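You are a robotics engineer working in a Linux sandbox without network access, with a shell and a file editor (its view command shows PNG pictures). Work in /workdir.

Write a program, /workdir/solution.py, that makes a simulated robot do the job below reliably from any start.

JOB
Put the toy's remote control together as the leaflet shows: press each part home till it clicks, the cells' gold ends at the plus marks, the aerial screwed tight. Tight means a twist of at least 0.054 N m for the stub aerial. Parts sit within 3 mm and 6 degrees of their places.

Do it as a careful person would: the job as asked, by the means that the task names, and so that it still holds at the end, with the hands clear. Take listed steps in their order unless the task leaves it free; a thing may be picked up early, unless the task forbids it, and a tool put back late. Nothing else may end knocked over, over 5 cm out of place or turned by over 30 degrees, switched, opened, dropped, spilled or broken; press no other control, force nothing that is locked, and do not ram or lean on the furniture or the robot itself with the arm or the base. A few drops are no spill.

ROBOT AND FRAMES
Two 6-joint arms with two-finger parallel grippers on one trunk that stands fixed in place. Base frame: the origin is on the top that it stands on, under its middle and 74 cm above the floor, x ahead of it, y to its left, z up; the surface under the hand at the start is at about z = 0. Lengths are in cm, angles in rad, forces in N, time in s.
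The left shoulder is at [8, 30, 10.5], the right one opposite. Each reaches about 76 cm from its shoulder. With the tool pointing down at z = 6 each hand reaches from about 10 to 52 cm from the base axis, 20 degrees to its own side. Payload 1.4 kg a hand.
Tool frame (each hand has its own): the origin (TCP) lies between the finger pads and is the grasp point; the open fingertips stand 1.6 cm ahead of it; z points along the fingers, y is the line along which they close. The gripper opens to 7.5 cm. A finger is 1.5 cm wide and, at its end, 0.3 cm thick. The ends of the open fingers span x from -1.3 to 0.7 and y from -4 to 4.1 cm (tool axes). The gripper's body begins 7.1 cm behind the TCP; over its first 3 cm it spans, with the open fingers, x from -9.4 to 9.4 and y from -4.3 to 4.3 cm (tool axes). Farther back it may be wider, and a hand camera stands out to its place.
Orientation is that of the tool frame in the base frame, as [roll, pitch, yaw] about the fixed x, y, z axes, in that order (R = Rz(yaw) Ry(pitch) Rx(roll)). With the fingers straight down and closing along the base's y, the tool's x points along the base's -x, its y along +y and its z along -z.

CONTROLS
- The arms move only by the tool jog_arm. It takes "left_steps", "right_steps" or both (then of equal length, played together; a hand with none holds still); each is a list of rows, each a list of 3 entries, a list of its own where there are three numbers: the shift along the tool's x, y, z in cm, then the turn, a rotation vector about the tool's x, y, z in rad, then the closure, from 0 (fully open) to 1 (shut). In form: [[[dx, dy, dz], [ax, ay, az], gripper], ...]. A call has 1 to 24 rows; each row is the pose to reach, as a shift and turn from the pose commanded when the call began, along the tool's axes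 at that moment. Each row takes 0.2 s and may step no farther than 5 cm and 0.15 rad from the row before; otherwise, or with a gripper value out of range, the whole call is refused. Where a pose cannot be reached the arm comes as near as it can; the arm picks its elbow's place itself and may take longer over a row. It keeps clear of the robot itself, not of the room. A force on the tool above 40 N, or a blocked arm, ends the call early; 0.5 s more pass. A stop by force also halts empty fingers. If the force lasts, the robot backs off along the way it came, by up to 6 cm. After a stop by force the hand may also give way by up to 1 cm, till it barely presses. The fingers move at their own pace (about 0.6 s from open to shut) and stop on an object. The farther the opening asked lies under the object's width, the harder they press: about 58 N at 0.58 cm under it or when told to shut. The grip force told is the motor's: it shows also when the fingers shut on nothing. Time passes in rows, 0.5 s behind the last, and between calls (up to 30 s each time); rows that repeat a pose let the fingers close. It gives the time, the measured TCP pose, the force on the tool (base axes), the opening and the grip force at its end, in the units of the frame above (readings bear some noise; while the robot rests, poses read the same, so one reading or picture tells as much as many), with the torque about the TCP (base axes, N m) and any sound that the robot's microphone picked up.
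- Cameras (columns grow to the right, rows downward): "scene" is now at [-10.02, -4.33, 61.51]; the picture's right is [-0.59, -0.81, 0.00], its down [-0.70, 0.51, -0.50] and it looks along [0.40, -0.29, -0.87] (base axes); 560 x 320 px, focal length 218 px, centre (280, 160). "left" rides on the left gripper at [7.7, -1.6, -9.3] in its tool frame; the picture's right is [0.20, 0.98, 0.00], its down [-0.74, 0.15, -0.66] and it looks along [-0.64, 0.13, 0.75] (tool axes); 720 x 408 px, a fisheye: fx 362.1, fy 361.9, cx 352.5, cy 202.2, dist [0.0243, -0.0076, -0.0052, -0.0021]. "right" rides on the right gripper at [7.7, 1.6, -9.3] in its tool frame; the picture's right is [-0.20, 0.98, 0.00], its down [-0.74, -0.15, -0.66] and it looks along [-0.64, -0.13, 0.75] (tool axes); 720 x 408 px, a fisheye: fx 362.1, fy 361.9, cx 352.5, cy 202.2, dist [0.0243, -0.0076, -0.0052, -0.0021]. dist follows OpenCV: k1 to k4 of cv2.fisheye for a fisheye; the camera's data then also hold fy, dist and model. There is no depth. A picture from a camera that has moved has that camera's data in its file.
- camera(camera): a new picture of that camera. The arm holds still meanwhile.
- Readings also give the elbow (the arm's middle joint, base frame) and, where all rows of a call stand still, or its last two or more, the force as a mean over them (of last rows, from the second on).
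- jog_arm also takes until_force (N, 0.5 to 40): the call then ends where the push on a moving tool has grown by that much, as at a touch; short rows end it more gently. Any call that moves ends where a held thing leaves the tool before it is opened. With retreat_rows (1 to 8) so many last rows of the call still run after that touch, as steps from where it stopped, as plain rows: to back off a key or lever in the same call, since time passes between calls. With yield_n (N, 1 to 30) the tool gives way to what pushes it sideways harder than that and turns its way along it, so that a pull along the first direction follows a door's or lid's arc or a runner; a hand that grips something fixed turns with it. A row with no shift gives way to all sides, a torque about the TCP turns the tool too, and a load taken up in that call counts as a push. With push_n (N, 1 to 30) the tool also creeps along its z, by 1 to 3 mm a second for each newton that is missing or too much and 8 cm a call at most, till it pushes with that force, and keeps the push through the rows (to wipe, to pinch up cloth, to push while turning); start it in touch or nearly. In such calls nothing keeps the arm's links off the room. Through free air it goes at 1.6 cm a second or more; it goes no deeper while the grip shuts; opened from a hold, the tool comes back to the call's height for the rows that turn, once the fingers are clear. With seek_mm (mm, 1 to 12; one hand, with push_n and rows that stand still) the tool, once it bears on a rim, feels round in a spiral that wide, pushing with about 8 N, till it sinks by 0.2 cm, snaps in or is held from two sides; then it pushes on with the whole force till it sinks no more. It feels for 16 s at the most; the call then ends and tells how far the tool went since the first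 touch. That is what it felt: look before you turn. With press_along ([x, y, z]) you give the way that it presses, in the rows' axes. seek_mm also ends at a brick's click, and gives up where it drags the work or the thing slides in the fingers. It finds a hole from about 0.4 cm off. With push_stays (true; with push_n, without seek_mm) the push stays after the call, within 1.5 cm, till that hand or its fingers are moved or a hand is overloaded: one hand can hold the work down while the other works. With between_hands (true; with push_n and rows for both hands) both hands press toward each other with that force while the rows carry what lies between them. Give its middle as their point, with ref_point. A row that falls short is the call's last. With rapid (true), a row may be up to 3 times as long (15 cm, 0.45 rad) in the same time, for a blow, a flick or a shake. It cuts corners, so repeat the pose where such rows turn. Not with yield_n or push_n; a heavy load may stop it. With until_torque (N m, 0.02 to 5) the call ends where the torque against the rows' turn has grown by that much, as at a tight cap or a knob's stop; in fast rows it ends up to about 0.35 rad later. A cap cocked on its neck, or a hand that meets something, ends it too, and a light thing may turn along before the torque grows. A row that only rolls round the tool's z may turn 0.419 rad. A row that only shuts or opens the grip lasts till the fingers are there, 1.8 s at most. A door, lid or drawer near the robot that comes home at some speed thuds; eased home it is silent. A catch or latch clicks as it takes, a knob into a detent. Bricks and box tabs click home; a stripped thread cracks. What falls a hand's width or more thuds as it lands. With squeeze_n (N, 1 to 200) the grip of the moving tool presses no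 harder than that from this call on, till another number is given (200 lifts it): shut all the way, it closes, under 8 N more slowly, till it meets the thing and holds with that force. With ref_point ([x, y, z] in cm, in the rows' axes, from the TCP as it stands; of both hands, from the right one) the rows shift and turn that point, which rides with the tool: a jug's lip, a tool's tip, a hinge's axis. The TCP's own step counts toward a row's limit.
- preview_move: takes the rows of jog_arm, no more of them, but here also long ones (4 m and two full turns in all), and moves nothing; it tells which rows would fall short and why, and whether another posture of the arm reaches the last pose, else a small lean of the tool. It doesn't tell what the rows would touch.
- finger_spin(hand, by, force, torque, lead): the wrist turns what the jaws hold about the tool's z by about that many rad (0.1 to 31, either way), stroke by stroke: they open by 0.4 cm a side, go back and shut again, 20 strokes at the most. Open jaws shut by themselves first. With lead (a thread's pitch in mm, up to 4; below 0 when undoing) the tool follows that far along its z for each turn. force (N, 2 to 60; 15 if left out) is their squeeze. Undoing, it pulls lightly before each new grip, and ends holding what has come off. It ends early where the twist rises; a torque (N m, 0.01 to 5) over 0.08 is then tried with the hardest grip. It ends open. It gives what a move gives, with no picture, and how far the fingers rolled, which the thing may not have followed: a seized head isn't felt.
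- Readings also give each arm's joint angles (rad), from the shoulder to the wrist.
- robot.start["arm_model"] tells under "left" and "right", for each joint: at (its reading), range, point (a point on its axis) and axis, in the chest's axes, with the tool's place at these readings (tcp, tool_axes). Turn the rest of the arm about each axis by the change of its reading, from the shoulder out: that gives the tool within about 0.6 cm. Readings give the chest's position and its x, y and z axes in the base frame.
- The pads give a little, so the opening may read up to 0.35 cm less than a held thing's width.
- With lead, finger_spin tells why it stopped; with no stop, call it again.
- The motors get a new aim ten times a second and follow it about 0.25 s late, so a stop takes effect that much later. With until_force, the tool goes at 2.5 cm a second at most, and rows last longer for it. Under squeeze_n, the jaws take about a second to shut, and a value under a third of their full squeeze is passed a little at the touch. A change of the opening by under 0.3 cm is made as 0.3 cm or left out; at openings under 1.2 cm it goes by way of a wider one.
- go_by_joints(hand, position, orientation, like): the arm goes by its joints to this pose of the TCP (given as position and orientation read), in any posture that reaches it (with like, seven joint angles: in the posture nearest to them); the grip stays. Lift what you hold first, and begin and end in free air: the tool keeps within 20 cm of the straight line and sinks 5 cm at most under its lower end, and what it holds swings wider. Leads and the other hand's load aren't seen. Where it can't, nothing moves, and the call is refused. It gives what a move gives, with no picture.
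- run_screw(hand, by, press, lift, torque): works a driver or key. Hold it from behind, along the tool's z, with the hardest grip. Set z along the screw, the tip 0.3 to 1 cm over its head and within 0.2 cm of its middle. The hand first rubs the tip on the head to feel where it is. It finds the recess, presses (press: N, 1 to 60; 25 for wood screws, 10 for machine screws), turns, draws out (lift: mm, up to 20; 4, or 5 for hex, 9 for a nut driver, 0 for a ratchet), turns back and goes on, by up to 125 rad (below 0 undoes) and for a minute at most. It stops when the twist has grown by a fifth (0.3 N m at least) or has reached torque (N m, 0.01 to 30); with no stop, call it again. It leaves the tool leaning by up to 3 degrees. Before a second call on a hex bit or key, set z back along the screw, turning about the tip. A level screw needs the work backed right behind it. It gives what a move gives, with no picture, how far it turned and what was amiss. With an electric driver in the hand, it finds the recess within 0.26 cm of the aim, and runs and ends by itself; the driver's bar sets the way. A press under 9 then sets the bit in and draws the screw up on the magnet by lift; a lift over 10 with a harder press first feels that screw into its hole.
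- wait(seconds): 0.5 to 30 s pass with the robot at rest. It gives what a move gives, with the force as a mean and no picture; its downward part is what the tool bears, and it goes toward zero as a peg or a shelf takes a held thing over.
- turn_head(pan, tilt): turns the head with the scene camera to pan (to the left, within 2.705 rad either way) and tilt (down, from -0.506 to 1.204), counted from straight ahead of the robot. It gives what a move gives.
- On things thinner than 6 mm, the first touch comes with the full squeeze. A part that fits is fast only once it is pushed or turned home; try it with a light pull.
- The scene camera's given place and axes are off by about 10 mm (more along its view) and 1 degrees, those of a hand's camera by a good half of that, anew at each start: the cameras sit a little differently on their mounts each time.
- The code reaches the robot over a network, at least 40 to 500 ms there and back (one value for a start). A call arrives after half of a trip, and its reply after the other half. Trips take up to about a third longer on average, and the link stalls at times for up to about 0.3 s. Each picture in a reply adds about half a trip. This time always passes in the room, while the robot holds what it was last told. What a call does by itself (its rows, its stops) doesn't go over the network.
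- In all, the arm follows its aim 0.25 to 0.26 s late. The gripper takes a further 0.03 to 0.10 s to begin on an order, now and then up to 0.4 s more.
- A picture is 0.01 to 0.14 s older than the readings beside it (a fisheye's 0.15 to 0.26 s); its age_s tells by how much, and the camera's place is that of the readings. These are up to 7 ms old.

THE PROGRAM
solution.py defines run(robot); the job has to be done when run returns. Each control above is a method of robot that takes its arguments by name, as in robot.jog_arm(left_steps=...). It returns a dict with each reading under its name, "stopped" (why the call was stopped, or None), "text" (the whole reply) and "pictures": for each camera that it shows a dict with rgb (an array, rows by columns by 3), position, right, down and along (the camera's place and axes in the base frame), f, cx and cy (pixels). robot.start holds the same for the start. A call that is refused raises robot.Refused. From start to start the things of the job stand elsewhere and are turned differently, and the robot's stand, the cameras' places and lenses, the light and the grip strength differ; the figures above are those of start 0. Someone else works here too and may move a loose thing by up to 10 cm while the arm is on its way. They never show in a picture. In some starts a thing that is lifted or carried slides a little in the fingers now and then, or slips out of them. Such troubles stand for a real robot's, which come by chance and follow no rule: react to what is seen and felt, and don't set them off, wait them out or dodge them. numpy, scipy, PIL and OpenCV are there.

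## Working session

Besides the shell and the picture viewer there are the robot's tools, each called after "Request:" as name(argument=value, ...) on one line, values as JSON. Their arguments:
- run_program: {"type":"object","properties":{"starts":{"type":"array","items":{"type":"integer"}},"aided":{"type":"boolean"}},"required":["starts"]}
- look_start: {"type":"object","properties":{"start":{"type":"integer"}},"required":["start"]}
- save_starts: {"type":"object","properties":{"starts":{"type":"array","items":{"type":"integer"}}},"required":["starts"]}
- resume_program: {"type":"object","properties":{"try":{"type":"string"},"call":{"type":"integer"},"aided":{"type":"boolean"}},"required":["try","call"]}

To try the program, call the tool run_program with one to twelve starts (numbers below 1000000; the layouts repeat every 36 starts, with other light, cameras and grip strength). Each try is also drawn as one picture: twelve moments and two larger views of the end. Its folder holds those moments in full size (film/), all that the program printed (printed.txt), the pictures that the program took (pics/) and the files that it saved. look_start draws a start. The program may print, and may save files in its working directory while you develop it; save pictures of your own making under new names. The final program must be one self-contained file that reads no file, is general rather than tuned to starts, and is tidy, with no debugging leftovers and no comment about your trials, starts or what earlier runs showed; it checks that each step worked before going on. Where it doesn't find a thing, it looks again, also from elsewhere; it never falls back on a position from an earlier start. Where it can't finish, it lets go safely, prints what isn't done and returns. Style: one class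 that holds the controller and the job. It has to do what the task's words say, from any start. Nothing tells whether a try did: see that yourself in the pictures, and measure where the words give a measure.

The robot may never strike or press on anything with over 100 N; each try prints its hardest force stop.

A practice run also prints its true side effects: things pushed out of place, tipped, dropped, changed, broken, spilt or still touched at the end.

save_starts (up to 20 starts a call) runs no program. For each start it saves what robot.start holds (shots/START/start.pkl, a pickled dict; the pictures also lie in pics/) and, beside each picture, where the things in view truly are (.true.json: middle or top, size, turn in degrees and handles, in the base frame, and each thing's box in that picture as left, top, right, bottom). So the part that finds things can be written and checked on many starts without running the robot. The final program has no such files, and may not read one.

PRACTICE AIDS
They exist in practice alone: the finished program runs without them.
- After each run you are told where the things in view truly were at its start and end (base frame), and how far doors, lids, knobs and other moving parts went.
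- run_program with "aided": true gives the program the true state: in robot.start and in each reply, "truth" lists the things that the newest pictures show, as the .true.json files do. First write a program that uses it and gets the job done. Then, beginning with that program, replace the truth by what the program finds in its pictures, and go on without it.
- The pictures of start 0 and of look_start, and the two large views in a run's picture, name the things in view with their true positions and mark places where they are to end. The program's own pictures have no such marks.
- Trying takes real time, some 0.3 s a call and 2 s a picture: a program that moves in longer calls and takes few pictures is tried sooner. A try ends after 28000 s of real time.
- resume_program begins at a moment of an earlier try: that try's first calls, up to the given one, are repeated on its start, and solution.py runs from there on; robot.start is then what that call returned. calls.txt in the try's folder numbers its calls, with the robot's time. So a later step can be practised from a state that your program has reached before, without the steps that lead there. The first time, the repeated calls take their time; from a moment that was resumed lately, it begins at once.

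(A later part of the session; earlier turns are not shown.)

```bash
cd /workdir; cat src/e_motion.py src/f_look.py
```

```text
# ---------------------------------------------------------------- the controller and the job

class Assembler:
    """Drives the two arms and does the job. A step that goes wrong raises RuntimeError."""

    def __init__(self, robot):
        self.robot = robot
        self.reading = robot.start
        self.random = np.random.default_rng(1)
        self.arms = {}
        for hand in HANDS:
            arm = self.arms[hand] = arm_of(robot.start["arm_model"][hand], np.array(robot.start["chest position"]))
            arm.hand, arm.closure, arm.held = hand, 0.0, None
            arm.spread, arm.caution = np.eye(6) * 0.035 ** 2, 3.0
        self.things = [new_thing(name) for name in LARGE + SMALL]
        self.case, self.rest = self.things[:2]
        self.sightings, self.groups, self.clicked, self.plus = [], 0, False, np.zeros(2)
        self.stand = [(flat(-2, 0), (-5, -5, 0), (5, 5, 2.5)), (flat(-2, 0), (-5, -2.5, 0), (2.5, 2.5, 70))]
        self.stand += [(flat(*arm.points[0, :2]), (-3.3, -width, 0), (3.3, width, height))
                       for arm in self.arms.values() for width, height in ((10, 0.35), (3.3, 5))]
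        self.room = []

    # ------------------------------------------------------------ where the arms are

    def other(self, arm):
        return self.arms[HANDS[1 - HANDS.index(arm.hand)]]

    def joints(self, arm):
        """The true joint angles as far as they are known: the readings and the fitted offsets."""
        return backward(arm, tool_of(self.reading, arm.hand)) + arm.bias

    def tool(self, arm):
        return forward(arm, self.joints(arm))

    def opening(self, arm):
        return self.reading[arm.hand + "_opening"]

    def remote(self):
        """The case and what has been fitted to it."""
        return [self.case] + [t for t in self.things if t.seated is not None]

    def boxes(self, skip=()):
        """Boxes around the things that lie about; till the aerial is found, it may stand anywhere."""
        boxes = [(t.pose, t.kind.low, t.kind.high) for t in self.things
                 if t.pose is not None and t.holder is None and not any(t is s for s in skip)]
        unknown = any(t.name == "aerial" and t.pose is None for t in self.things)
        return boxes + [(flat(0, 0), (-99, -99, -9), (99, 99, 7))] * unknown

    def balls(self, arm, joints, opening=None):
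        """Centres and radii of balls around the links and the gripper's body."""
        body, _ = hand_balls(arm.hand, self.opening(arm) if opening is None else opening)
        links, tools = arm_balls(arm, joints)
        return np.concatenate([links, carry_all(tools, body[:, :3])], -2), np.r_[arm.radii, body[:, 3]]

    def clearance(self, arm, joints, opening=None, skip=(), load=True, partner=True):
        """Two gaps for each posture: of the whole arm from the room, and of the fingers and load from the parts."""
        opening = self.opening(arm) if opening is None else opening
        joints = np.where(np.isnan(joints), arm.home, joints)
        centres, radii = self.balls(arm, joints, opening)
        tips = hand_balls(arm.hand, opening)[1]
        if load and arm.held is not None:
            part = arm.held.kind
            grid = lattice(np.eye(3), (part.high - part.low) / 2, (4, 1, 1)) + (part.high + part.low) / 2
            tips = np.vstack([tips, np.c_[carry(arm.held.in_tool, grid), np.zeros(len(grid))]])
        ends = carry_all(forward(arm, joints), tips[:, :3])
        boxes = self.boxes(skip) + self.stand
        moving, sizes = np.concatenate([centres, ends], 1), np.r_[radii, tips[:, 3]]
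        hand, upper = len(arm.radii), np.flatnonzero(arm.links < 2)
        gaps = [(box_gaps(self.room, moving) - sizes).min(1) - arm.caution,
                (np.minimum(box_gaps(boxes, centres[:, 3:]), centres[:, 3:, 2]) - radii[3:]).min(1),
                ball_gaps(moving[:, hand:], sizes[hand:], centres[:, upper], radii[upper]) + 0.3,
                (centres[:, hand - 1, :2] - arm.points[0, :2]) @ (1, 1j) * np.exp(-1j * joints[:, 0]) - 6]
        other = self.other(arm)
        others, other_radii = self.balls(other, self.joints(other))
        if partner:
            other_tips = hand_balls(other.hand, self.opening(other))[1][::3]
            others = np.vstack([others, carry(self.tool(other), other_tips[:, :3])])
            gaps.append(ball_gaps(moving, sizes, others, np.r_[other_radii, other_tips[:, 3]]) - 1 - other.caution)
        else:
            gaps.append(ball_gaps(moving, sizes, others[:1], other_radii[:1]) - 2)
        near = (np.minimum(box_gaps(boxes, ends), ends[..., 2] + (len(skip) > 0) * 9) - tips[:, 3]).min(1)
        return np.real(gaps).min(0), near - arm.caution

    # ------------------------------------------------------------ moving

    def call(self, control, **arguments):
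        try:
            reply = getattr(self.robot, control)(**arguments)
        except self.robot.Refused as refusal:
            raise RuntimeError(f"{control} was refused: {refusal}") from None
        if "left_position" in reply:
            self.reading = reply
        self.clicked |= "snap" in reply["text"] or "click" in reply["text"]
        return reply

    def jog(self, arm, rows, **options):
        """Plays rows of twists along the tool's axes."""
        steps = [[[float(v) for v in row[:3]], [float(v) for v in row[3:]], float(arm.closure)] for row in rows]
        reply = self.call("jog_arm", **{arm.hand + "_steps": steps}, **options)
        if arm.held is not None and arm.closure == 1 and (self.opening(arm) < 0.6 or "left the tool" in str(reply["stopped"])):
            raise RuntimeError(f"the {arm.held.name} has slipped out")
        return reply

    def play(self, arm, path, stride=3.5, **options):
        """Follows a dense path of true joint angles that begins where the arm is."""
        poses = forward(arm, path - arm.bias)
        start, rows = poses[0], paced(poses, stride)
        while rows:
            reply = self.jog(arm, [offset(start, row) for row in rows[:24]], **options)
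            if reply["stopped"] or "out of reach" in reply["text"]:
                return False
            start, rows = rows[:24][-1], rows[24:]
        return True

    def move(self, arm, goal, stride=2.0, within=0.25, **options):
        """Moves the tool straight to a pose and corrects what the readings show it has missed."""
        for _ in range(4):
            miss = offset(self.tool(arm), goal)
            count = int(max(np.linalg.norm(miss[:3]), 20 * np.linalg.norm(miss[3:]))) + 1
            path = backward(arm, glide(self.tool(arm), goal, count))
            if leeway(arm, path).min() < -0.01:
                raise RuntimeError("a pose is out of reach")
            if not self.play(arm, np.vstack([self.joints(arm), path]), stride, **options):
                return False
            miss = offset(self.tool(arm), goal)
            if np.linalg.norm(miss[:3]) < within and np.linalg.norm(miss[3:]) < 0.03:
                break
        return True

    def rise(self, arm, height, back=False):
        """Lifts the tool or draws it back by up to that much, as far as the arm reaches."""
        for _ in range(2):
            start = self.tool(arm)
            lifts = glide(start, withdrawn(start, height, back), 12)
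            count = int(np.cumprod(leeway(arm, backward(arm, lifts)) > 0).sum())
            if not count or self.move(arm, lifts[count - 1], within=0.6):
                return

    def route(self, arm, goal, margin):
        """A joint path to the goal that keeps clear, found among random postures around the direct way."""
        start = self.joints(arm)
        needs = [min(gaps.min() - 0.3, most) for gaps, most in zip(self.clearance(arm, np.array([start, goal])), margin)]

        def free(postures):
            room, near = self.clearance(arm, postures)
            return (room >= needs[0]) & (near >= needs[1])

        def between(a, b):
            return np.linspace(a, b, int(np.max(abs(b - a) * (25, 25, 20, 12, 12, 8))) + 3)

        if free(between(start, goal)).all():
            return between(start, goal)
        shares = np.clip(self.random.uniform(-0.3, 1.3, (400, 1)), 0, 1)
        scatter = self.random.normal(size=(400, 6)) * self.random.uniform(0.1, 1, (400, 1)) * (0.4, 0.5, 0.5, 0.4, 0.2, 0.6)
        nodes = start + shares * (goal - start) + scatter
        nodes = nodes[(leeway(arm, nodes) > 0.04) & (nodes[:, 2] > 0.7)]
        nodes = np.vstack([start, goal, nodes[free(nodes)][:70]])
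        costs = np.linalg.norm((nodes[:, None] - nodes) * (1, 1, 1, 0.6, 0.6, 0.3), axis=2) + 0.1
        checked = {}
        for _ in range(400):
            before = dijkstra(costs, indices=1, return_predecessors=True)[1]
            if before[0] < 0:
                break
            legs = [(0, before[0])]
            while legs[-1][1] != 1:
                legs.append((legs[-1][1], before[legs[-1][1]]))
            for a, b in legs:
                if (a, b) not in checked:
                    checked[a, b] = free(between(nodes[a], nodes[b])).all()
                if not checked[a, b]:
                    costs[a, b] = costs[b, a] = 0
                    break
            else:
                return np.vstack([between(nodes[a], nodes[b]) for a, b in legs])
        return None

    def go(self, arm, goal):
        """Takes the arm through free air to true joint angles."""
        for _ in range(3):
            path = self.route(arm, goal, (3.0, 2.5))
            path = self.route(arm, goal, (1.2, 1.0)) if path is None else path
            if path is not None and self.play(arm, path):
                return
            self.rise(arm, 2)
        raise RuntimeError(f"the {arm.hand} arm finds no way")

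    def make_room(self, arm, postures):
        """Folds the other arm away if it stands near any of these postures."""
        other = self.other(arm)
        centres, radii = self.balls(arm, np.asarray(postures))
        centres, radii = centres.reshape(-1, 3), np.tile(radii, len(centres))
        if other.held is not None or ball_gaps(*self.balls(other, self.joints(other)), centres, radii) > 8:
            return
        parks = np.array([(yaw, swing, bend, 1.0, PI / 2, 0) for yaw in np.arange(-1.4, 1.5, 0.2)
                          for swing, bend in ((-0.7, 2.1), (-0.3, 1.7), (0.0, 1.6))])
        room, near = self.clearance(other, parks)
        gaps = np.minimum(ball_gaps(*self.balls(other, parks), centres, radii), 16)
        self.go(other, parks[np.argmax(gaps + 6 * np.minimum(room, 3) + 6 * np.minimum(near, 3) - 2 * abs(parks[:, 0]))])

    def travel(self, arm, goal):
        joints = backward(arm, goal)
        if leeway(arm, joints) < 0:
            raise RuntimeError("a pose is out of reach")
        self.make_room(arm, np.linspace(self.joints(arm), joints, 4))
        self.go(arm, joints)

    def set_opening(self, arm, opening):
        arm.closure = float(np.clip(1 - opening / 7.5, 0, 1))
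        return self.jog(arm, [np.zeros(6)])

    def grip(self, arm, force):
        arm.closure = 1.0
        self.jog(arm, [np.zeros(6)], squeeze_n=force)
        return self.jog(arm, [np.zeros(6)] * 2)

    # ------------------------------------------------------------ looking with the hands

    def calibrate_camera(self, arm, picture):
        """Finds where the camera sits on its hand from the outline of the open fingers."""
        arm.white = table_colour(picture)
        given = inverse(camera_of(picture)) @ tool_of(self.reading, arm.hand)
        shot = develop(picture, arm.white, None)
        shot.hidden[335:] = True
        fingers = finger_solids(self.opening(arm))
        _, guess = search(shot, fingers, [DARK], given, lattice(np.eye(3), (1.2, 1.2, 1.6), (6, 6, 4)), count=600)
        result = fit([(shot, fingers, [])], guess, belief(given, [0.5, 0.5, 0.6] + [0.012] * 3), (10, 7, 5, 3, 2, 1.5))
        arm.mount = inverse(result.pose)
        return result.quality > 0.55

    def snap(self, arm, floor=None):
        """A new picture; floor is the height of the thing in view, if the fingers have just felt it."""
        picture = self.call("camera", camera=arm.hand)["pictures"][arm.hand]
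        shot = develop(picture, arm.white, self.tool(arm) @ arm.mount)
        shot.arm, shot.joints, shot.floor = arm, self.joints(arm) - arm.bias, floor
        shot.fingers = finger_solids(self.opening(arm)), inverse(arm.mount)
        shot.hidden = paint(shot, *shot.fingers)
        shot.hidden[392:] = True
        shot.hidden[345:, :290] = shot.hidden[345:, 420:] = True
        return shot

    def solids(self, thing):
        """A thing's solids; the case's include what sits fast in it."""
        if thing is not self.case:
            return thing.kind.solids
        return sum([moved(t.seated, t.kind.solids) for t in self.things if t.fast], thing.kind.solids)

    def masked(self, shot, thing):
        """The shot without what may hide a thing: its neighbours, parts loose in the case and the part in the fingers."""
        view = inverse(shot.camera)
        hidden = shot.hidden.copy()
        for t in self.things:
            if t is thing or t.pose is None or t.fast or t is self.rest or t is self.case:
                continue
            if t is shot.arm.held:
                hidden |= paint(shot, t.kind.solids, inverse(shot.arm.mount) @ t.in_tool, 1)
            elif t.holder is None and t.seen and t.kind is not thing.kind:
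                hidden |= paint(shot, t.kind.solids, view @ t.pose, 1 if t.seated is None else 9)
        return Rec(**dict(vars(shot), hidden=hidden))

    def support(self, thing, spot):
        """The height at which a thing lies at a spot; on the rest it is raised, and a cell may be perched there."""
        gap = np.inf
        if self.rest.pose is not None and thing.name not in LARGE:
            gap = box_gaps([(self.rest.pose, (-8, -6.2, -9), (8, 6.2, 9))], np.array([(*spot, 0)]))[0]
        raised = gap < (1.5 if thing.name == "cell" else 0)
        height = thing.kind.stand + raised * (1.5 if thing.name == "board" else REST_TOP)
        return Rec(height=height, raised=raised, perched=raised and thing.name == "cell")

    def lying_belief(self, shot, thing, T):
        """A thing lies flat, as far as the arm's own pose is known."""
        world = shot.camera @ T
        support = self.support(thing, world[:2, 3])
        level = flat(*world[:2, 3], support.height if shot.floor is None else shot.floor, yaw_of(world))
        J = np.kron(np.eye(2), level[:3, :3].T) @ jacobian(shot.arm, shot.joints + shot.arm.bias, world[:3, 3])
        own = [3, 3, 0.15, 0.01, 0.01, 0.5] if not support.perched else [3, 3, 0.3, 0.01, 0.15, 0.5]
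        if shot.floor is not None:
            J[2], own[2] = 0, 0.02
        spread = J @ shot.arm.spread @ J.T + np.diag(np.square(own))
        return Rec(pose=inverse(shot.camera) @ level, information=np.linalg.inv(spread), rise=np.sqrt(spread[2, 2]))

    def rate(self, shot, thing, T, prior, spans=(6, 4, 2.5, 1.5), others=()):
        """Fits a thing's edges, beginning at T in the camera's frame, and rates the fit by edges and colours."""
        solids = self.solids(thing)
        result = fit([(shot, solids, others)], T, prior, spans)
        probes = probes_of(solids, result.pose, 2000, others)
        result.score = likeness(shot, probes, thing.kind.colours, result.pose[None], 0.05)[0]
        result.merit = result.score + result.quality if result.count > 15 else 0.0
        return result

    def examine(self, shot, thing, guess, reach, turn):
        """The best fit of a thing that lies within reach and turn of a guessed pose."""
        solids, colours, period = self.solids(thing), thing.kind.colours, thing.kind.period
        view = inverse(shot.camera)
        T = view @ guess
        results = [self.rate(shot, thing, T, self.lying_belief(shot, thing, T))] if turn < 1 else []
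        if results and results[0].quality > 0.72 and results[0].score > 0.5:
            return results[0]
        axes = np.c_[view[:3, :2], unit(T[:3, 3]) / abs(view[:3, 2] @ unit(T[:3, 3]))]
        rise = self.lying_belief(shot, thing, T).rise
        size = (thing.kind.high - thing.kind.low)[:2].max()
        step = 0.09 if size > 10 else 0.26
        count = int(min(turn, period / 2) / step)
        _, T = search(shot, solids, colours, T, lattice(axes, (reach, reach, 0), (6, 6, 0)), np.arange(-count, count + 1) * step)
        for flip in (0, PI) if count * step > 2 and size > 4 else (0,):
            shifts = lattice(axes, (reach / 5, reach / 5, 1.5 * rise), (4, 4, 2 if rise > 0.3 else 0))
            _, fine = search(shot, solids, colours, T @ flat(0, 0, 0, flip), shifts,
                             np.array([0, -1, 1]) * step / 3 if period else (0,), 500)
            results.append(self.rate(shot, thing, fine, self.lying_belief(shot, thing, fine)))
        return max(results, key=lambda result: result.merit)

    def locate(self, shot, thing, reach=1.5, turn=0.2, anywhere=False):
        """Finds a thing near where it was last seen, else anywhere in the picture, and notes its pose."""
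        def good(result):
            world = shot.camera @ result.pose
            taken = any(t is not thing and t.name == thing.name and t.pose is not None and t.holder is None
                        and np.linalg.norm(t.pose[:2, 3] - world[:2, 3]) < 1.5 for t in self.things)
            return result.quality > 0.45 and result.score > 0.25 and result.merit > 0.9 and not taken

        view = self.masked(shot, thing)
        results = [] if thing.pose is None else [self.examine(view, thing, thing.pose, reach, turn if thing.seen else PI)]
        results = [result for result in results if good(result)]
        if anywhere and not any(result.merit > 1.2 for result in results):
            reach = 0.6 + (thing.kind.high - thing.kind.low).max() / 4
            others = [self.examine(view, thing, guess, reach, PI) for guess in self.patches(view, thing)[:3]]
            least = max([result.merit + 0.15 for result in results], default=1.05)
            results += [result for result in others if good(result) and result.merit > least]
        if not results:
            return None
        best = max(results, key=lambda r: r.merit)
        self.note(shot, thing, best)
        return best

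    def blocked(self, shot, boxes):
        """The pixels that show the robot or one of the boxes."""
        view = inverse(shot.camera)
        mask = paint(shot, [box_solid(*box) for box in boxes + self.stand], view, 0)
        for arm in self.arms.values():
            centres, radii = self.balls(arm, self.joints(arm))
            own = arm is getattr(shot, "arm", None)
            for centre, radius in list(zip(carry(view, centres), radii))[:(arm.links < 2).sum() if own else None]:
                if centre[2] > radius:
                    size = radius * shot.lens.focal[0] / (centre[2] if shot.lens.dist is None else np.linalg.norm(centre))
                    mask |= np.linalg.norm(pixel_grid(shot.lens) - project(shot.lens, centre), axis=2) < 0.85 * size
        return mask

    def patches(self, shot, thing):
        """Poses at the patches of a thing's colours and about its size, the likeliest first."""
        extent = thing.kind.high - thing.kind.low
        hidden = shot.hidden | self.blocked(shot, self.room[:2])
        if thing is not self.case and self.case.pose is not None and self.case.holder is None:
            hidden |= paint(shot, self.solids(self.case), inverse(shot.camera) @ self.case.pose, 3)
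        found = []
        for pixels in blobs(Rec(odds=shot.odds, hidden=hidden), thing.kind.colours, 40):
            middle = thing.kind.stand + thing.kind.low[2] + 0.45 * extent[2]
            spot = on_plane(shot.lens, shot.camera, pixels.mean(0), middle)
            spot = on_plane(shot.lens, shot.camera, pixels.mean(0), middle + self.support(thing, spot[:2]).height - thing.kind.stand)
            distance = np.linalg.norm(spot - shot.camera[:3, 3])
            share = len(pixels) * (distance / shot.lens.focal[0]) ** 2 / (extent[0] * extent[1])
            away = 0 if thing.pose is None else np.linalg.norm(spot[:2] - thing.pose[:2, 3])
            if 0.25 < share < 3.5 and distance < 55 and away < 22 and box_gaps(self.room, spot[None] * (1, 1, 0) - 2 * EZ)[0] > 0:
                found.append((abs(np.log(share)) + away / 8, flat(*spot[:2], self.support(thing, spot[:2]).height)))
        return [guess for _, guess in sorted(found, key=lambda entry: entry[0])]

    def note(self, shot, thing, result):
        """Takes a sighting into the things' poses and into the arm's calibration."""
        arm = shot.arm
        seen = shot.camera @ result.pose
        J = jacobian(arm, shot.joints + arm.bias, seen[:3, 3])
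        doubt = np.sqrt(np.trace((J @ arm.spread @ J.T)[:2, :2]))
        if thing.group is None or np.linalg.norm(seen[:2, 3] - thing.pose[:2, 3]) > 0.8 + 2 * doubt:
            self.groups += 1
            thing.group = self.groups
        support = self.support(thing, seen[:2, 3])
        if result.quality > 0.55 and not support.perched and shot.floor is None:
            noise = np.linalg.inv(result.information + 1e-3 * np.eye(6)) * 4 + np.diag([0.1 ** 2] * 3 + [0.006 ** 2] * 3)
            self.sightings = self.sightings[:24] + self.sightings[24:][-50:] + [Rec(
                hand=arm.hand, joints=shot.joints, in_tool=arm.mount @ result.pose, height=support.height,
                group=thing.group, information=np.linalg.inv(noise))]
            spread = solve_biases(self.arms, self.sightings)
            for k, hand in enumerate(HANDS):
                self.arms[hand].spread = spread[6 * k:6 * k + 6, 6 * k:6 * k + 6]
            shot.camera = forward(arm, shot.joints + arm.bias) @ arm.mount
        self.put(thing, shot.camera @ result.pose)
        thing.seen = True
        if thing is self.case:
            self.read_marks(shot, result.pose)

    def read_marks(self, shot, T):
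        """Adds up, for each cell's bay, how much redder its end towards the aerial is than the other."""
        spots = np.array([[(x + way, CELL_ROW, 0.27) for way in (1, -1)] for x in (2.81, -2.81)])
        rows, columns, shown = look_up(shot, project(shot.lens, carry(T, spots[:, :, None] + lattice(np.eye(3), (0.2, 0.2, 0), (1, 1, 0)))))
        self.plus += (shot.odds[RED, rows, columns] * shown).mean(2) @ (1, -1)

    def put(self, thing, T):
        thing.pose = T
        if thing is self.case:
            for part in self.things:
                if part.seated is not None:
                    part.pose = T @ part.seated

    def viewpoints(self, arm, point, distance, headings, leans):
        """Tool poses from which the camera has the point just beyond the fingertips."""
        sight = arm.mount[:3, :3] @ unit((0, -0.22, 1))
        bearing = np.arctan2(*(point - arm.points[0])[1::-1])
        poses = []
        for heading, lean in zip(headings, leans):
            turn = rotation(bearing * EZ) @ rotation((lean[0], -lean[1], 0)) @ rotation(heading * EZ) @ DOWN
            poses.append(pose(point - turn @ (sight * distance + arm.mount[:3, 3]), turn))
        return np.array(poses)

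    def vantage(self, arm, point, distance=20, heading=0.0, lean=(0.0, 0.1)):
        """The clear pose for a look at the point that is nearest to the one asked, or None."""
        options = np.array([(h, side, ahead) for h in np.arange(-1.8, 1.9, 0.45) for side in (0, -0.3, 0.3)
                            for ahead in (-0.3, -0.1, 0.1, 0.3, 0.5, 0.75)])
        poses = self.viewpoints(arm, point, distance, options[:, 0], options[:, 1:])
        joints = backward(arm, poses)
        room, near = self.clearance(arm, joints, partner=self.other(arm).held is not None)
        costs = 0.4 * abs(options[:, 0] - heading) + abs(options[:, 1:] - lean).sum(1) + 0.3 * np.maximum(3 - room, 0)
        costs[(leeway(arm, joints) < 0.05) | (room < 1.5) | (near < 1.5)] = np.inf
        return poses[costs.argmin()] if np.isfinite(costs.min()) else None

    def measure_held(self, shot, loose=False):
        """Fits the pose of the part in the fingers, which is near its anchor unless it has slid."""
        arm = shot.arm
        part, view = arm.held, inverse(arm.mount)
        axes = view[:3, :3]
        T = view @ part.in_tool
        if not loose:
            pitch = 0.03 if part.kind.high[0] > 2 else 0.008
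            prior = belief(view @ part.anchor, [0.15, 0.06, 0.02, 0.008, pitch, 0.012], axes)
            case = [(self.solids(self.case), inverse(shot.camera) @ self.case.pose)] if part is not self.case else []
            return self.rate(shot, part, T, prior, (4, 2.5, 1.5), case)
        along = 1.0 if part.kind.high[0] > 2 else 0.1
        _, guess = search(shot, self.solids(part), part.kind.colours, T, lattice(axes, (along, 0.1, 0.9), (int(8 * along), 1, 6)))
        return self.rate(shot, part, guess, belief(T, [along / 2, 0.08, 0.5, 0.02, 0.2, 0.02], axes), (8, 6, 4, 2.5, 1.5))
```

```bash
cd /workdir; cat src/g_plan.py src/h_handle.py
```

```text
    # ------------------------------------------------------------ planning

    def awkwardness(self, arm, tools, opening, skip, lift=4.5, back=False):
        """What it costs to come to each tool pose, from above or along the fingers; infinite where that can't be done."""
        stack = np.stack([withdrawn(tools, distance, back) for distance in (0, lift / 3, lift)])
        joints = backward(arm, stack)
        slack = leeway(arm, joints).min(0)
        costs = np.where(slack > 0.03, 4 * np.maximum(0.2 - slack, 0), np.inf)
        able = np.isfinite(costs)
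        if able.any():
            room, near = [gaps.reshape(3, -1).min(0) for gaps in self.clearance(
                arm, joints[:, able].reshape(-1, 6), opening, skip, load=False, partner=False)]
            costs[able] += np.where((room > 0.7) & (near > 0.08),
                                    0.4 * np.maximum(3 - room, 0) + 2 * np.maximum(0.6 - near, 0), np.inf)
        return costs

    def pick_options(self, thing):
        """For each arm and hold: the cost of taking a thing where it lies, the opening and the tool's pose on it."""
        holds = GRASPS[thing.name]
        wide, narrow = np.minimum(holds[0].width + np.array([holds[0].spare, 0.75]), 7.5)
        raised = self.support(thing, thing.pose[:2, 3]).raised
        skip = [thing, self.rest] if raised else [thing]
        costs, openings, approaches = [], [], []
        for opening, slant, extra in ((wide, 0, 0), (narrow, 0, 0.4), (narrow, 0.7, 2), (narrow, -0.7, 2)):
            tools = np.array([slanted(hold, slant, opening) for hold in holds])
            costs.append([self.awkwardness(arm, thing.pose @ tools, opening, skip, thing.kind.lift, not raised) + extra
                          for arm in self.arms.values()])
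            openings.append(opening)
            approaches.append(tools)
        best = np.argmin(costs, 0)
        return Rec(costs=np.min(costs, 0) + [hold.cost for hold in holds], openings=np.array(openings)[best],
                   approaches=np.array(approaches)[best, np.arange(len(holds))])

    def place_costs(self, thing, goals, skip=(), suits=None):
        """For each goal, arm and hold: the cost of setting a thing there; suits rates the tool poses for an arm."""
        holds = GRASPS[thing.name]
        tools = (np.asarray(goals)[:, None] @ np.array([hold.tool for hold in holds])).reshape(-1, 4, 4)
        costs = []
        for arm in self.arms.values():
            extra = suits(arm, tools) if suits else np.zeros(len(tools))
            able = np.isfinite(extra)
            extra[able] += self.awkwardness(arm, tools[able], holds[0].width + 0.6, [thing, *skip])
            costs.append(extra.reshape(len(goals), -1))
        return np.stack(costs, 1)

    def plan(self, thing, picks, places):
        """The cheapest way to take a thing straight to one of the goals that the costs of places are for."""
        totals = picks.costs + places
        goal, arm, hold = np.unravel_index(totals.argmin(), totals.shape)
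        return Rec(arm=self.arms[HANDS[arm]], hold=GRASPS[thing.name][hold], goal=goal, cost=totals.min(),
                   opening=picks.openings[arm, hold], approach=picks.approaches[arm, hold])

    def free_spots(self, thing, near=(24, 0), margin=2.5):
        """Spots on the bare table, the best first, each as the poses in which the thing has room there."""
        grid = lattice(np.eye(3), (14, 44, 0), (7, 22, 0)) + (26, 0, 0)
        poses = np.array([[flat(x, y, thing.kind.stand, yaw) for yaw in ROUND] for x, y, _ in grid])
        body = lattice(np.eye(3), (thing.kind.high - thing.kind.low) / 2, (4, 1, 0)) + (thing.kind.high + thing.kind.low) / 2
        points = carry_all(poses, body) * (1, 1, 0)
        boxes = [(T, (*low[:2], -9), (*high[:2], 9)) for T, low, high in self.boxes([thing]) + self.room + self.stand]
        gaps = box_gaps(boxes, points).min(-1)
        costs = np.linalg.norm(grid[:, :2] - near, axis=1) + 2 * np.maximum(margin + 3 - gaps.max(1), 0)
        return [poses[k][gaps[k] > margin] for k in np.argsort(costs) if gaps[k].max() > margin]

    def relay(self, thing, picks, onward):
        """The best plan for setting a thing down where a hand can take it on; onward are the costs from there."""
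        plans, tried = [], []
        for poses in self.free_spots(thing):
            if len(tried) == 14 or plans and plans[0].cost < 0.4 * len(tried) + 2 + picks.costs.min():
                break
            if all(np.linalg.norm(poses[0][:2, 3] - spot) > 5 for spot in tried):
                tried.append(poses[0][:2, 3])
                there = self.place_costs(thing, poses)
                further = (there + onward + [hold.cost for hold in GRASPS[thing.name]]).min((1, 2))
                plan = self.plan(thing, picks, there + np.minimum(further, 20)[:, None, None])
                plan.spot = poses[plan.goal]
                plans = sorted(plans + [plan], key=lambda p: p.cost)
        if not plans or not np.isfinite(plans[0].cost):
            raise RuntimeError(f"no hand can take the {thing.name}")
        return plans[0]

    def fetch(self, thing, goals, skip=(), suits=None, extra=0.0):
        """Takes a thing so that it can be brought to one of the goals, by way of the table if need be."""
        places = self.place_costs(thing, goals, skip, suits) + np.reshape(extra, (-1, 1, 1))
        if not np.isfinite(places.min()):
            raise RuntimeError(f"no hand reaches the place for the {thing.name}")
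        for patience in (2.5, 5, 50, 50):
            picks = self.pick_options(thing)
            plan = self.plan(thing, picks, places)
            self.trace("plan", (thing.name, plan.arm.hand, plan.cost, places.min()))
            if plan.cost < places.min() + patience:
                self.pick(thing, plan)
                return plan
            plan = self.relay(thing, picks, places.min(0))
            self.trace("relay", (plan.arm.hand, plan.cost, plan.spot[:2, 3]))
            self.pick(thing, plan)
            self.set_down(plan.arm, plan.spot)
            self.find(thing)
        raise RuntimeError(f"the {thing.name} can't be taken to its place")

    # ------------------------------------------------------------ picking and placing

    def aim(self, arm, point, **view):
        """Points a hand's camera at a spot, with the fingers out of the way; tells whether that could be done."""
        if arm.closure > 0.8 and arm.held is None:
            self.set_opening(arm, 3)
        tool = self.vantage(arm, point, **view)
        try:
            return tool is not None and not self.travel(arm, tool)
        except RuntimeError:
            return False

    def look_at(self, arm, thing, **view):
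        if self.aim(arm, carry(thing.pose, (0, 0, 0.5)), **view):
            return self.locate(self.snap(arm), thing, 3.0, 0.3, anywhere=True)
        return None

    def touch(self, arm, force=2.5, rows=6):
        """Creeps straight down till the tool bears with that force."""
        self.jog(arm, [np.zeros(6)] * rows, push_n=force, press_along=(-self.tool(arm)[2, :3]).tolist())

    def bear(self, arm, start, end, turn=0.0):
        """Takes the downward force at the fingertips from start to end, and turns them clockwise about the upright.

        Each joint is aimed as far beyond its place as the force will bend it, so that the push stays straight.
        """
        tool = self.tool(arm)
        tips = pose(carry(tool, (0.05, 0, TIP)))
        shares = np.r_[np.linspace(0, 1, max(5, int(turn / 0.125) + 2)), 1, 1]
        joints = backward(arm, np.array([tips @ flat(0, 0, 0, -turn * share) @ inverse(tips) @ tool for share in shares]))
        joints -= [(start + share * (end - start)) * jacobian(arm, posture, tips[:3, 3])[2] / STIFFNESS
                   for share, posture in zip(shares, joints)]
        poses = forward(arm, joints - arm.bias)
        return not self.jog(arm, [offset(poses[0], row) for row in poses[1:]])["stopped"]

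    def press(self, arm, forces):
        """Presses on what the tool touches, harder and harder till something clicks, and eases off again."""
        load = 0
        for force in forces:
            load = force if self.bear(arm, load, force) else 0
            if self.clicked or not load:
                break
        if forces:
            self.bear(arm, load, 0)
        return self.clicked

    def lowest_tip(self, arm):
        corners = [(x, side * (self.opening(arm) / 2 + 0.15), TIP) for x in (-0.3, 0.7) for side in (1, -1)]
        return carry(self.tool(arm), corners)[:, 2].min()

    def sight(self, arm, thing, floor=None):
        """Finds a thing anew from where the hand is, keeping the turn that the plan counts on."""
        before = thing.pose
        if self.locate(self.snap(arm, floor), thing, anywhere=True) is None:
            raise RuntimeError(f"the {thing.name} is not where it was")
        turn = yaw_of(thing.pose) - yaw_of(before)
        period = thing.kind.period
        self.put(thing, thing.pose @ flat(0, 0, 0, (wrap(turn, period) if period else 0) - turn))

    def pick(self, thing, plan):
        arm, hold = plan.arm, plan.hold
        self.set_opening(arm, plan.opening)
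        back = not self.support(thing, thing.pose[:2, 3]).raised
        self.travel(arm, withdrawn(thing.pose @ plan.approach, thing.kind.lift, back))
        planned = thing.pose
        for height in (2.2, 0.2 if hold.feels else 0.0):
            self.sight(arm, thing)
            if np.linalg.norm(offset(planned, thing.pose) * (1, 1, 0, 0, 0, 6)) > 2.5:
                raise RuntimeError(f"the {thing.name} has been moved")
            self.move(arm, withdrawn(thing.pose @ plan.approach, height, back), within=0.15)
        if hold.feels:
            self.touch(arm)
            self.sight(arm, thing, self.lowest_tip(arm) - hold.ground)
            self.move(arm, thing.pose @ plan.approach, within=0.15)
        self.grip(arm, GRIP)
        in_tool = inverse(self.tool(arm)) @ thing.pose
        self.trace("hold", offset(inverse(hold.tool), in_tool))
        if abs(self.opening(arm) - hold.width + 0.1) > 0.35:
            raise RuntimeError(f"the grip on the {thing.name} failed")
        ideal = inverse(hold.tool)
        slip = np.r_[(in_tool - ideal)[:3, 3], rotvec(in_tool[:3, :3] @ ideal[:3, :3].T)] * (1, 0, 1, 0, 1, 0)
        arm.held, thing.holder, thing.group = thing, arm.hand, None
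        thing.in_tool = thing.anchor = pose(ideal[:3, 3] + slip[:3], rotation(slip[3:]) @ ideal[:3, :3])
        self.rise(arm, 4.5, back)

    def set_down(self, arm, goal):
        """Sets the part in the fingers on the table."""
        part = arm.held
        tool = goal @ inverse(part.in_tool)
        self.travel(arm, shifted(tool, 4.5 * EZ))
        self.move(arm, shifted(tool, 0.7 * EZ))
        self.touch(arm)
        self.let_go(arm, 1.2)
        self.rise(arm, part.kind.lift)

    def check_held(self, shot, carried):
        """Measures how the part sits in the fingers; one that has been carried may have slid."""
        part = shot.arm.held
        result = self.measure_held(shot)
        if part.kind.high[0] > 2 and (carried or result.merit < 1.2) or carried and result.merit < 1.2:
            wider = self.measure_held(shot, True)
            if wider.merit > result.merit + 0.15:
                result, part.anchor = wider, shot.arm.mount @ wider.pose
        part.in_tool = shot.arm.mount @ result.pose

    def compare(self, arm, seat, carried=False):
        """How far the part in the fingers is from a pose in the case's frame, by one picture of both."""
        shot = self.snap(arm)
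        if self.locate(shot, self.case, anywhere=True) is None:
            raise RuntimeError("the case is not where it was")
        self.check_held(shot, carried)
        miss = offset(self.case.pose @ seat, self.tool(arm) @ arm.held.in_tool)
        self.trace("miss", miss)
        return miss

    def stroke(self, arm, goal, lift=1.6):
        """Lifts the tool and lowers it to the goal. The joints' friction acts alike in every stroke, so it cancels."""
        start = self.tool(arm)
        top = pose((*goal[:2, 3], max(goal[2, 3] + lift, start[2, 3])), goal[:3, :3])
        raised = pose((*start[:2, 3], top[2, 3]), start[:3, :3])
        poses = np.vstack([[start], glide(start, raised, 2), glide(raised, top, 3), glide(top, goal, 6), [goal]])
        joints = backward(arm, poses)
        if leeway(arm, joints).min() < -0.01:
            raise RuntimeError("a pose is out of reach")
        poses = forward(arm, joints - arm.bias)
        self.jog(arm, [offset(poses[0], row) for row in poses[1:]])

    def steer(self, arm, seat, tolerance, tries, moves):
        """Brings the part in the fingers to a pose in the case's frame."""
        for _ in range(tries):
            moves(arm, self.case.pose @ seat @ inverse(arm.held.in_tool))
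            miss = self.compare(arm, seat, True)
            if np.hypot(miss[0], abs(miss[1]) + arm.held.kind.high[0] * abs(miss[5])) < tolerance:
                return

    def learn_depth(self, arm, excess):
        """The part bore on something that much earlier than expected: it lies farther along the line of sight."""
        part = arm.held
        sight = part.in_tool[:3, 3] - arm.mount[:3, 3]
        part.in_tool = part.anchor = shifted(part.in_tool, sight * excess / -(self.tool(arm)[2, :3] @ sight))

    def height(self, arm, seat):
        """How far the part in the fingers is above its seat, by the last picture and the readings since."""
        return offset(self.case.pose @ seat, self.tool(arm) @ arm.held.in_tool)[2]

    def approach(self, arm, place, seat):
        """Brings the part in the fingers to just above its place."""
        for _ in range(3):
            self.travel(arm, shifted(self.case.pose @ seat @ inverse(arm.held.in_tool), max(4.5, place.rim + 3) * EZ))
            if np.linalg.norm(self.compare(arm, seat, True)[:2]) < 2:
                break
        self.steer(arm, shifted(seat, (place.rim + 1.4) * EZ), 0.5, 3, self.move)
        self.steer(arm, shifted(seat, (place.rim + 0.35) * EZ), 0.12, 3, self.stroke)

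    def tap(self, arm, goal):
        self.stroke(arm, goal)
        self.touch(arm, 3.5)

    def insert(self, arm, place, seat):
        """Taps the part on its place till it sinks onto its pins and presses it; tells whether it has clicked."""
        part = arm.held
        spots = lattice(np.eye(3), (0.4, 0.4, 0), (16, 16, 0))
        odds = (1 + (spots ** 2).sum(1) / 0.15 ** 2) ** -2.5
        level = place.rim - 0.2
        for _ in range(14):
            aim = spots[(np.exp(-((spots[:, None] - spots) ** 2).sum(2) / 0.1 ** 2) @ odds).argmax()]
            self.tap(arm, self.case.pose @ seat @ pose(aim + level * EZ) @ inverse(part.in_tool))
            miss = self.compare(arm, seat)
            level = miss[2]
            if level < place.entered or np.linalg.norm(miss[:2] - aim[:2]) < 0.1:
                if self.press(arm, place.pushes[:1]):
                    return True
                if self.height(arm, seat) < place.entered:
                    return self.press(arm, place.pushes[1:])
                level = self.compare(arm, seat)[2]
            odds *= 1 - 0.75 * np.exp(-(((spots[:, :2] - miss[:2]) ** 2).sum(1) / 0.11 ** 2) ** 2)
            if part.kind.high[0] < 2:
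                excess = np.clip(0.7 * (level - place.rim), -0.2, 0.3)
                self.learn_depth(arm, excess)
                level -= excess
        raise RuntimeError(f"the {part.name} does not go onto its pins")

    def let_go(self, arm, extra=0.7):
        part = arm.held
        self.put(part, self.tool(arm) @ part.in_tool)
        opening = min(self.opening(arm) + extra, 7.5)
        for _ in range(3):
            if not self.set_opening(arm, opening)["stopped"] and self.opening(arm) > opening - 0.3:
                break
        arm.held = part.holder = part.group = None

    # ------------------------------------------------------------ working with shut fingertips

    def hover(self, tools, extra, skip):
        """Brings shut fingers over the handiest of some tool poses in the case's frame; gives the arm and that pose."""
        costs = [self.awkwardness(arm, self.case.pose @ tools, 0.0, skip) + extra for arm in self.arms.values()]
        if not np.isfinite(np.min(costs)):
            raise RuntimeError("no hand gets there")
        hand, way = np.unravel_index(np.argmin(costs), np.shape(costs))
        arm = self.arms[HANDS[hand]]
        self.grip(arm, GRIP)
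        self.travel(arm, shifted(self.case.pose @ tools[way], 5 * EZ))
        self.sight(arm, self.case)
        self.move(arm, shifted(self.case.pose @ tools[way], 2.0 * EZ))
        self.sight(arm, self.case)
        return arm, tools[way]

    def push_home(self, spot, skip):
        """Presses on a point given in the case's frame, till something clicks."""
        tools = np.array([flat(*spot) @ grasp(0, 0, yaw) @ pose((0.05 - TIP_X, 0, 0)) for yaw in ROUND])
        arm, tool = self.hover(tools, abs(np.sin(ROUND)), skip)
        self.stroke(arm, shifted(self.case.pose @ tool, 0.7 * EZ))
        self.touch(arm)
        clicked = self.press(arm, PUSHES)
        self.rise(arm, 4.5)
        return clicked

    def shove(self, wall):
        """Pushes what sticks out over a wall of the case flush with it; the wall's x points outward."""
        turns = np.array([0, 0.25, -0.25, 0.5, -0.5])
        arm, tool = self.hover(np.array([wall @ flat(1.8, 0, 0, turn) @ grasp(0, 0.45, 0) for turn in turns]), 2 * abs(turns), [])
        self.move(arm, self.case.pose @ tool)
        self.sight(arm, self.case)
        start = self.case.pose @ tool
        self.move(arm, shifted(start, -1.4 * (self.case.pose @ wall)[:3, 0]), 0.15)
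        self.move(arm, start, within=0.6)
        self.rise(arm, 5)

    # ------------------------------------------------------------ the aerial's thread

    def on_stud(self, yaw):
        """The tool with its fingertips around the aerial's foot; at yaw 0 they flare away from the knob beside it."""
        return self.case.pose @ flat(STUD, BOARD_ROW) @ grasp(0, 3.4, yaw)

    def sweep(self, arm):
        """The first and the last yaw of the longest clockwise stroke that the arm can make on the aerial."""
        yaws = np.arange(1.8, -1.9, -0.2)
        costs = self.awkwardness(arm, np.array([self.on_stud(yaw) for yaw in yaws]), 2.0, self.remote(), 1.5)
        spans = [(a, b) for a in range(len(yaws)) for b in range(a, min(a + 13, len(yaws))) if (costs[a:b + 1] < 1.3).all()]
        a, b = max(spans, key=lambda span: span[1] - span[0] - 0.01 * abs(yaws[span[0]] + yaws[span[1]]), default=(0, 0))
        return yaws[a], yaws[b]

    def regrip(self, arm, yaw):
        self.set_opening(arm, 2.0)
        self.move(arm, shifted(self.tool(arm), 1.2 * EZ), within=1)
        self.move(arm, shifted(self.on_stud(yaw), 1.2 * EZ), within=0.3)
        self.sight(arm, self.case)
        self.move(arm, self.on_stud(yaw), within=0.15)
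        self.grip(arm, GRIP)
        if abs(self.opening(arm) - 1.28) > 0.25:
            raise RuntimeError("the fingers missed the aerial")

    def twist(self, arm):
        return np.mean([self.call("wait", seconds=0.5)[arm.hand + "_torque"][2] for _ in range(8)])

    def screw(self, arm):
        """Turns the aerial down its thread till it is tight, and gives the twist that it took.

        The hand bears down meanwhile, which keeps the case from turning along. The twist is counted
        from what is read while the thread runs free.
        """
        free, left = [], THREAD - 0.7
        while left > 0.05:
            span = yaw_of(inverse(self.on_stud(self.sweep(arm)[1])) @ self.tool(arm))
            turn, before = min(max(-span, 0.4), left), yaw_of(self.case.pose)
            self.bear(arm, 0, 10)
            self.bear(arm, 10, 10, turn)
            free.append(self.twist(arm))
            self.bear(arm, 10, 0)
            self.regrip(arm, self.sweep(arm)[0])
            left = left - turn if wrap(before - yaw_of(self.case.pose)) < 0.5 * turn + 0.1 else 0
        self.trace("free", np.round(free, 3))
        most, before = 0, yaw_of(self.case.pose)
        for _ in range(16):
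            self.bear(arm, 0, 19)
            for _ in range(4):
                self.bear(arm, 19, 19, 0.12)
                most = max(most, self.twist(arm) - np.median(free))
                self.trace("twist", round(most, 3))
                if most > 1.5 * TIGHT:
                    break
            self.bear(arm, 19, 0)
            if most > 1.5 * TIGHT or most > 1.2 * TIGHT and wrap(before - yaw_of(self.case.pose)) > 0.3:
                break
            self.regrip(arm, self.sweep(arm)[0])
        return most
```

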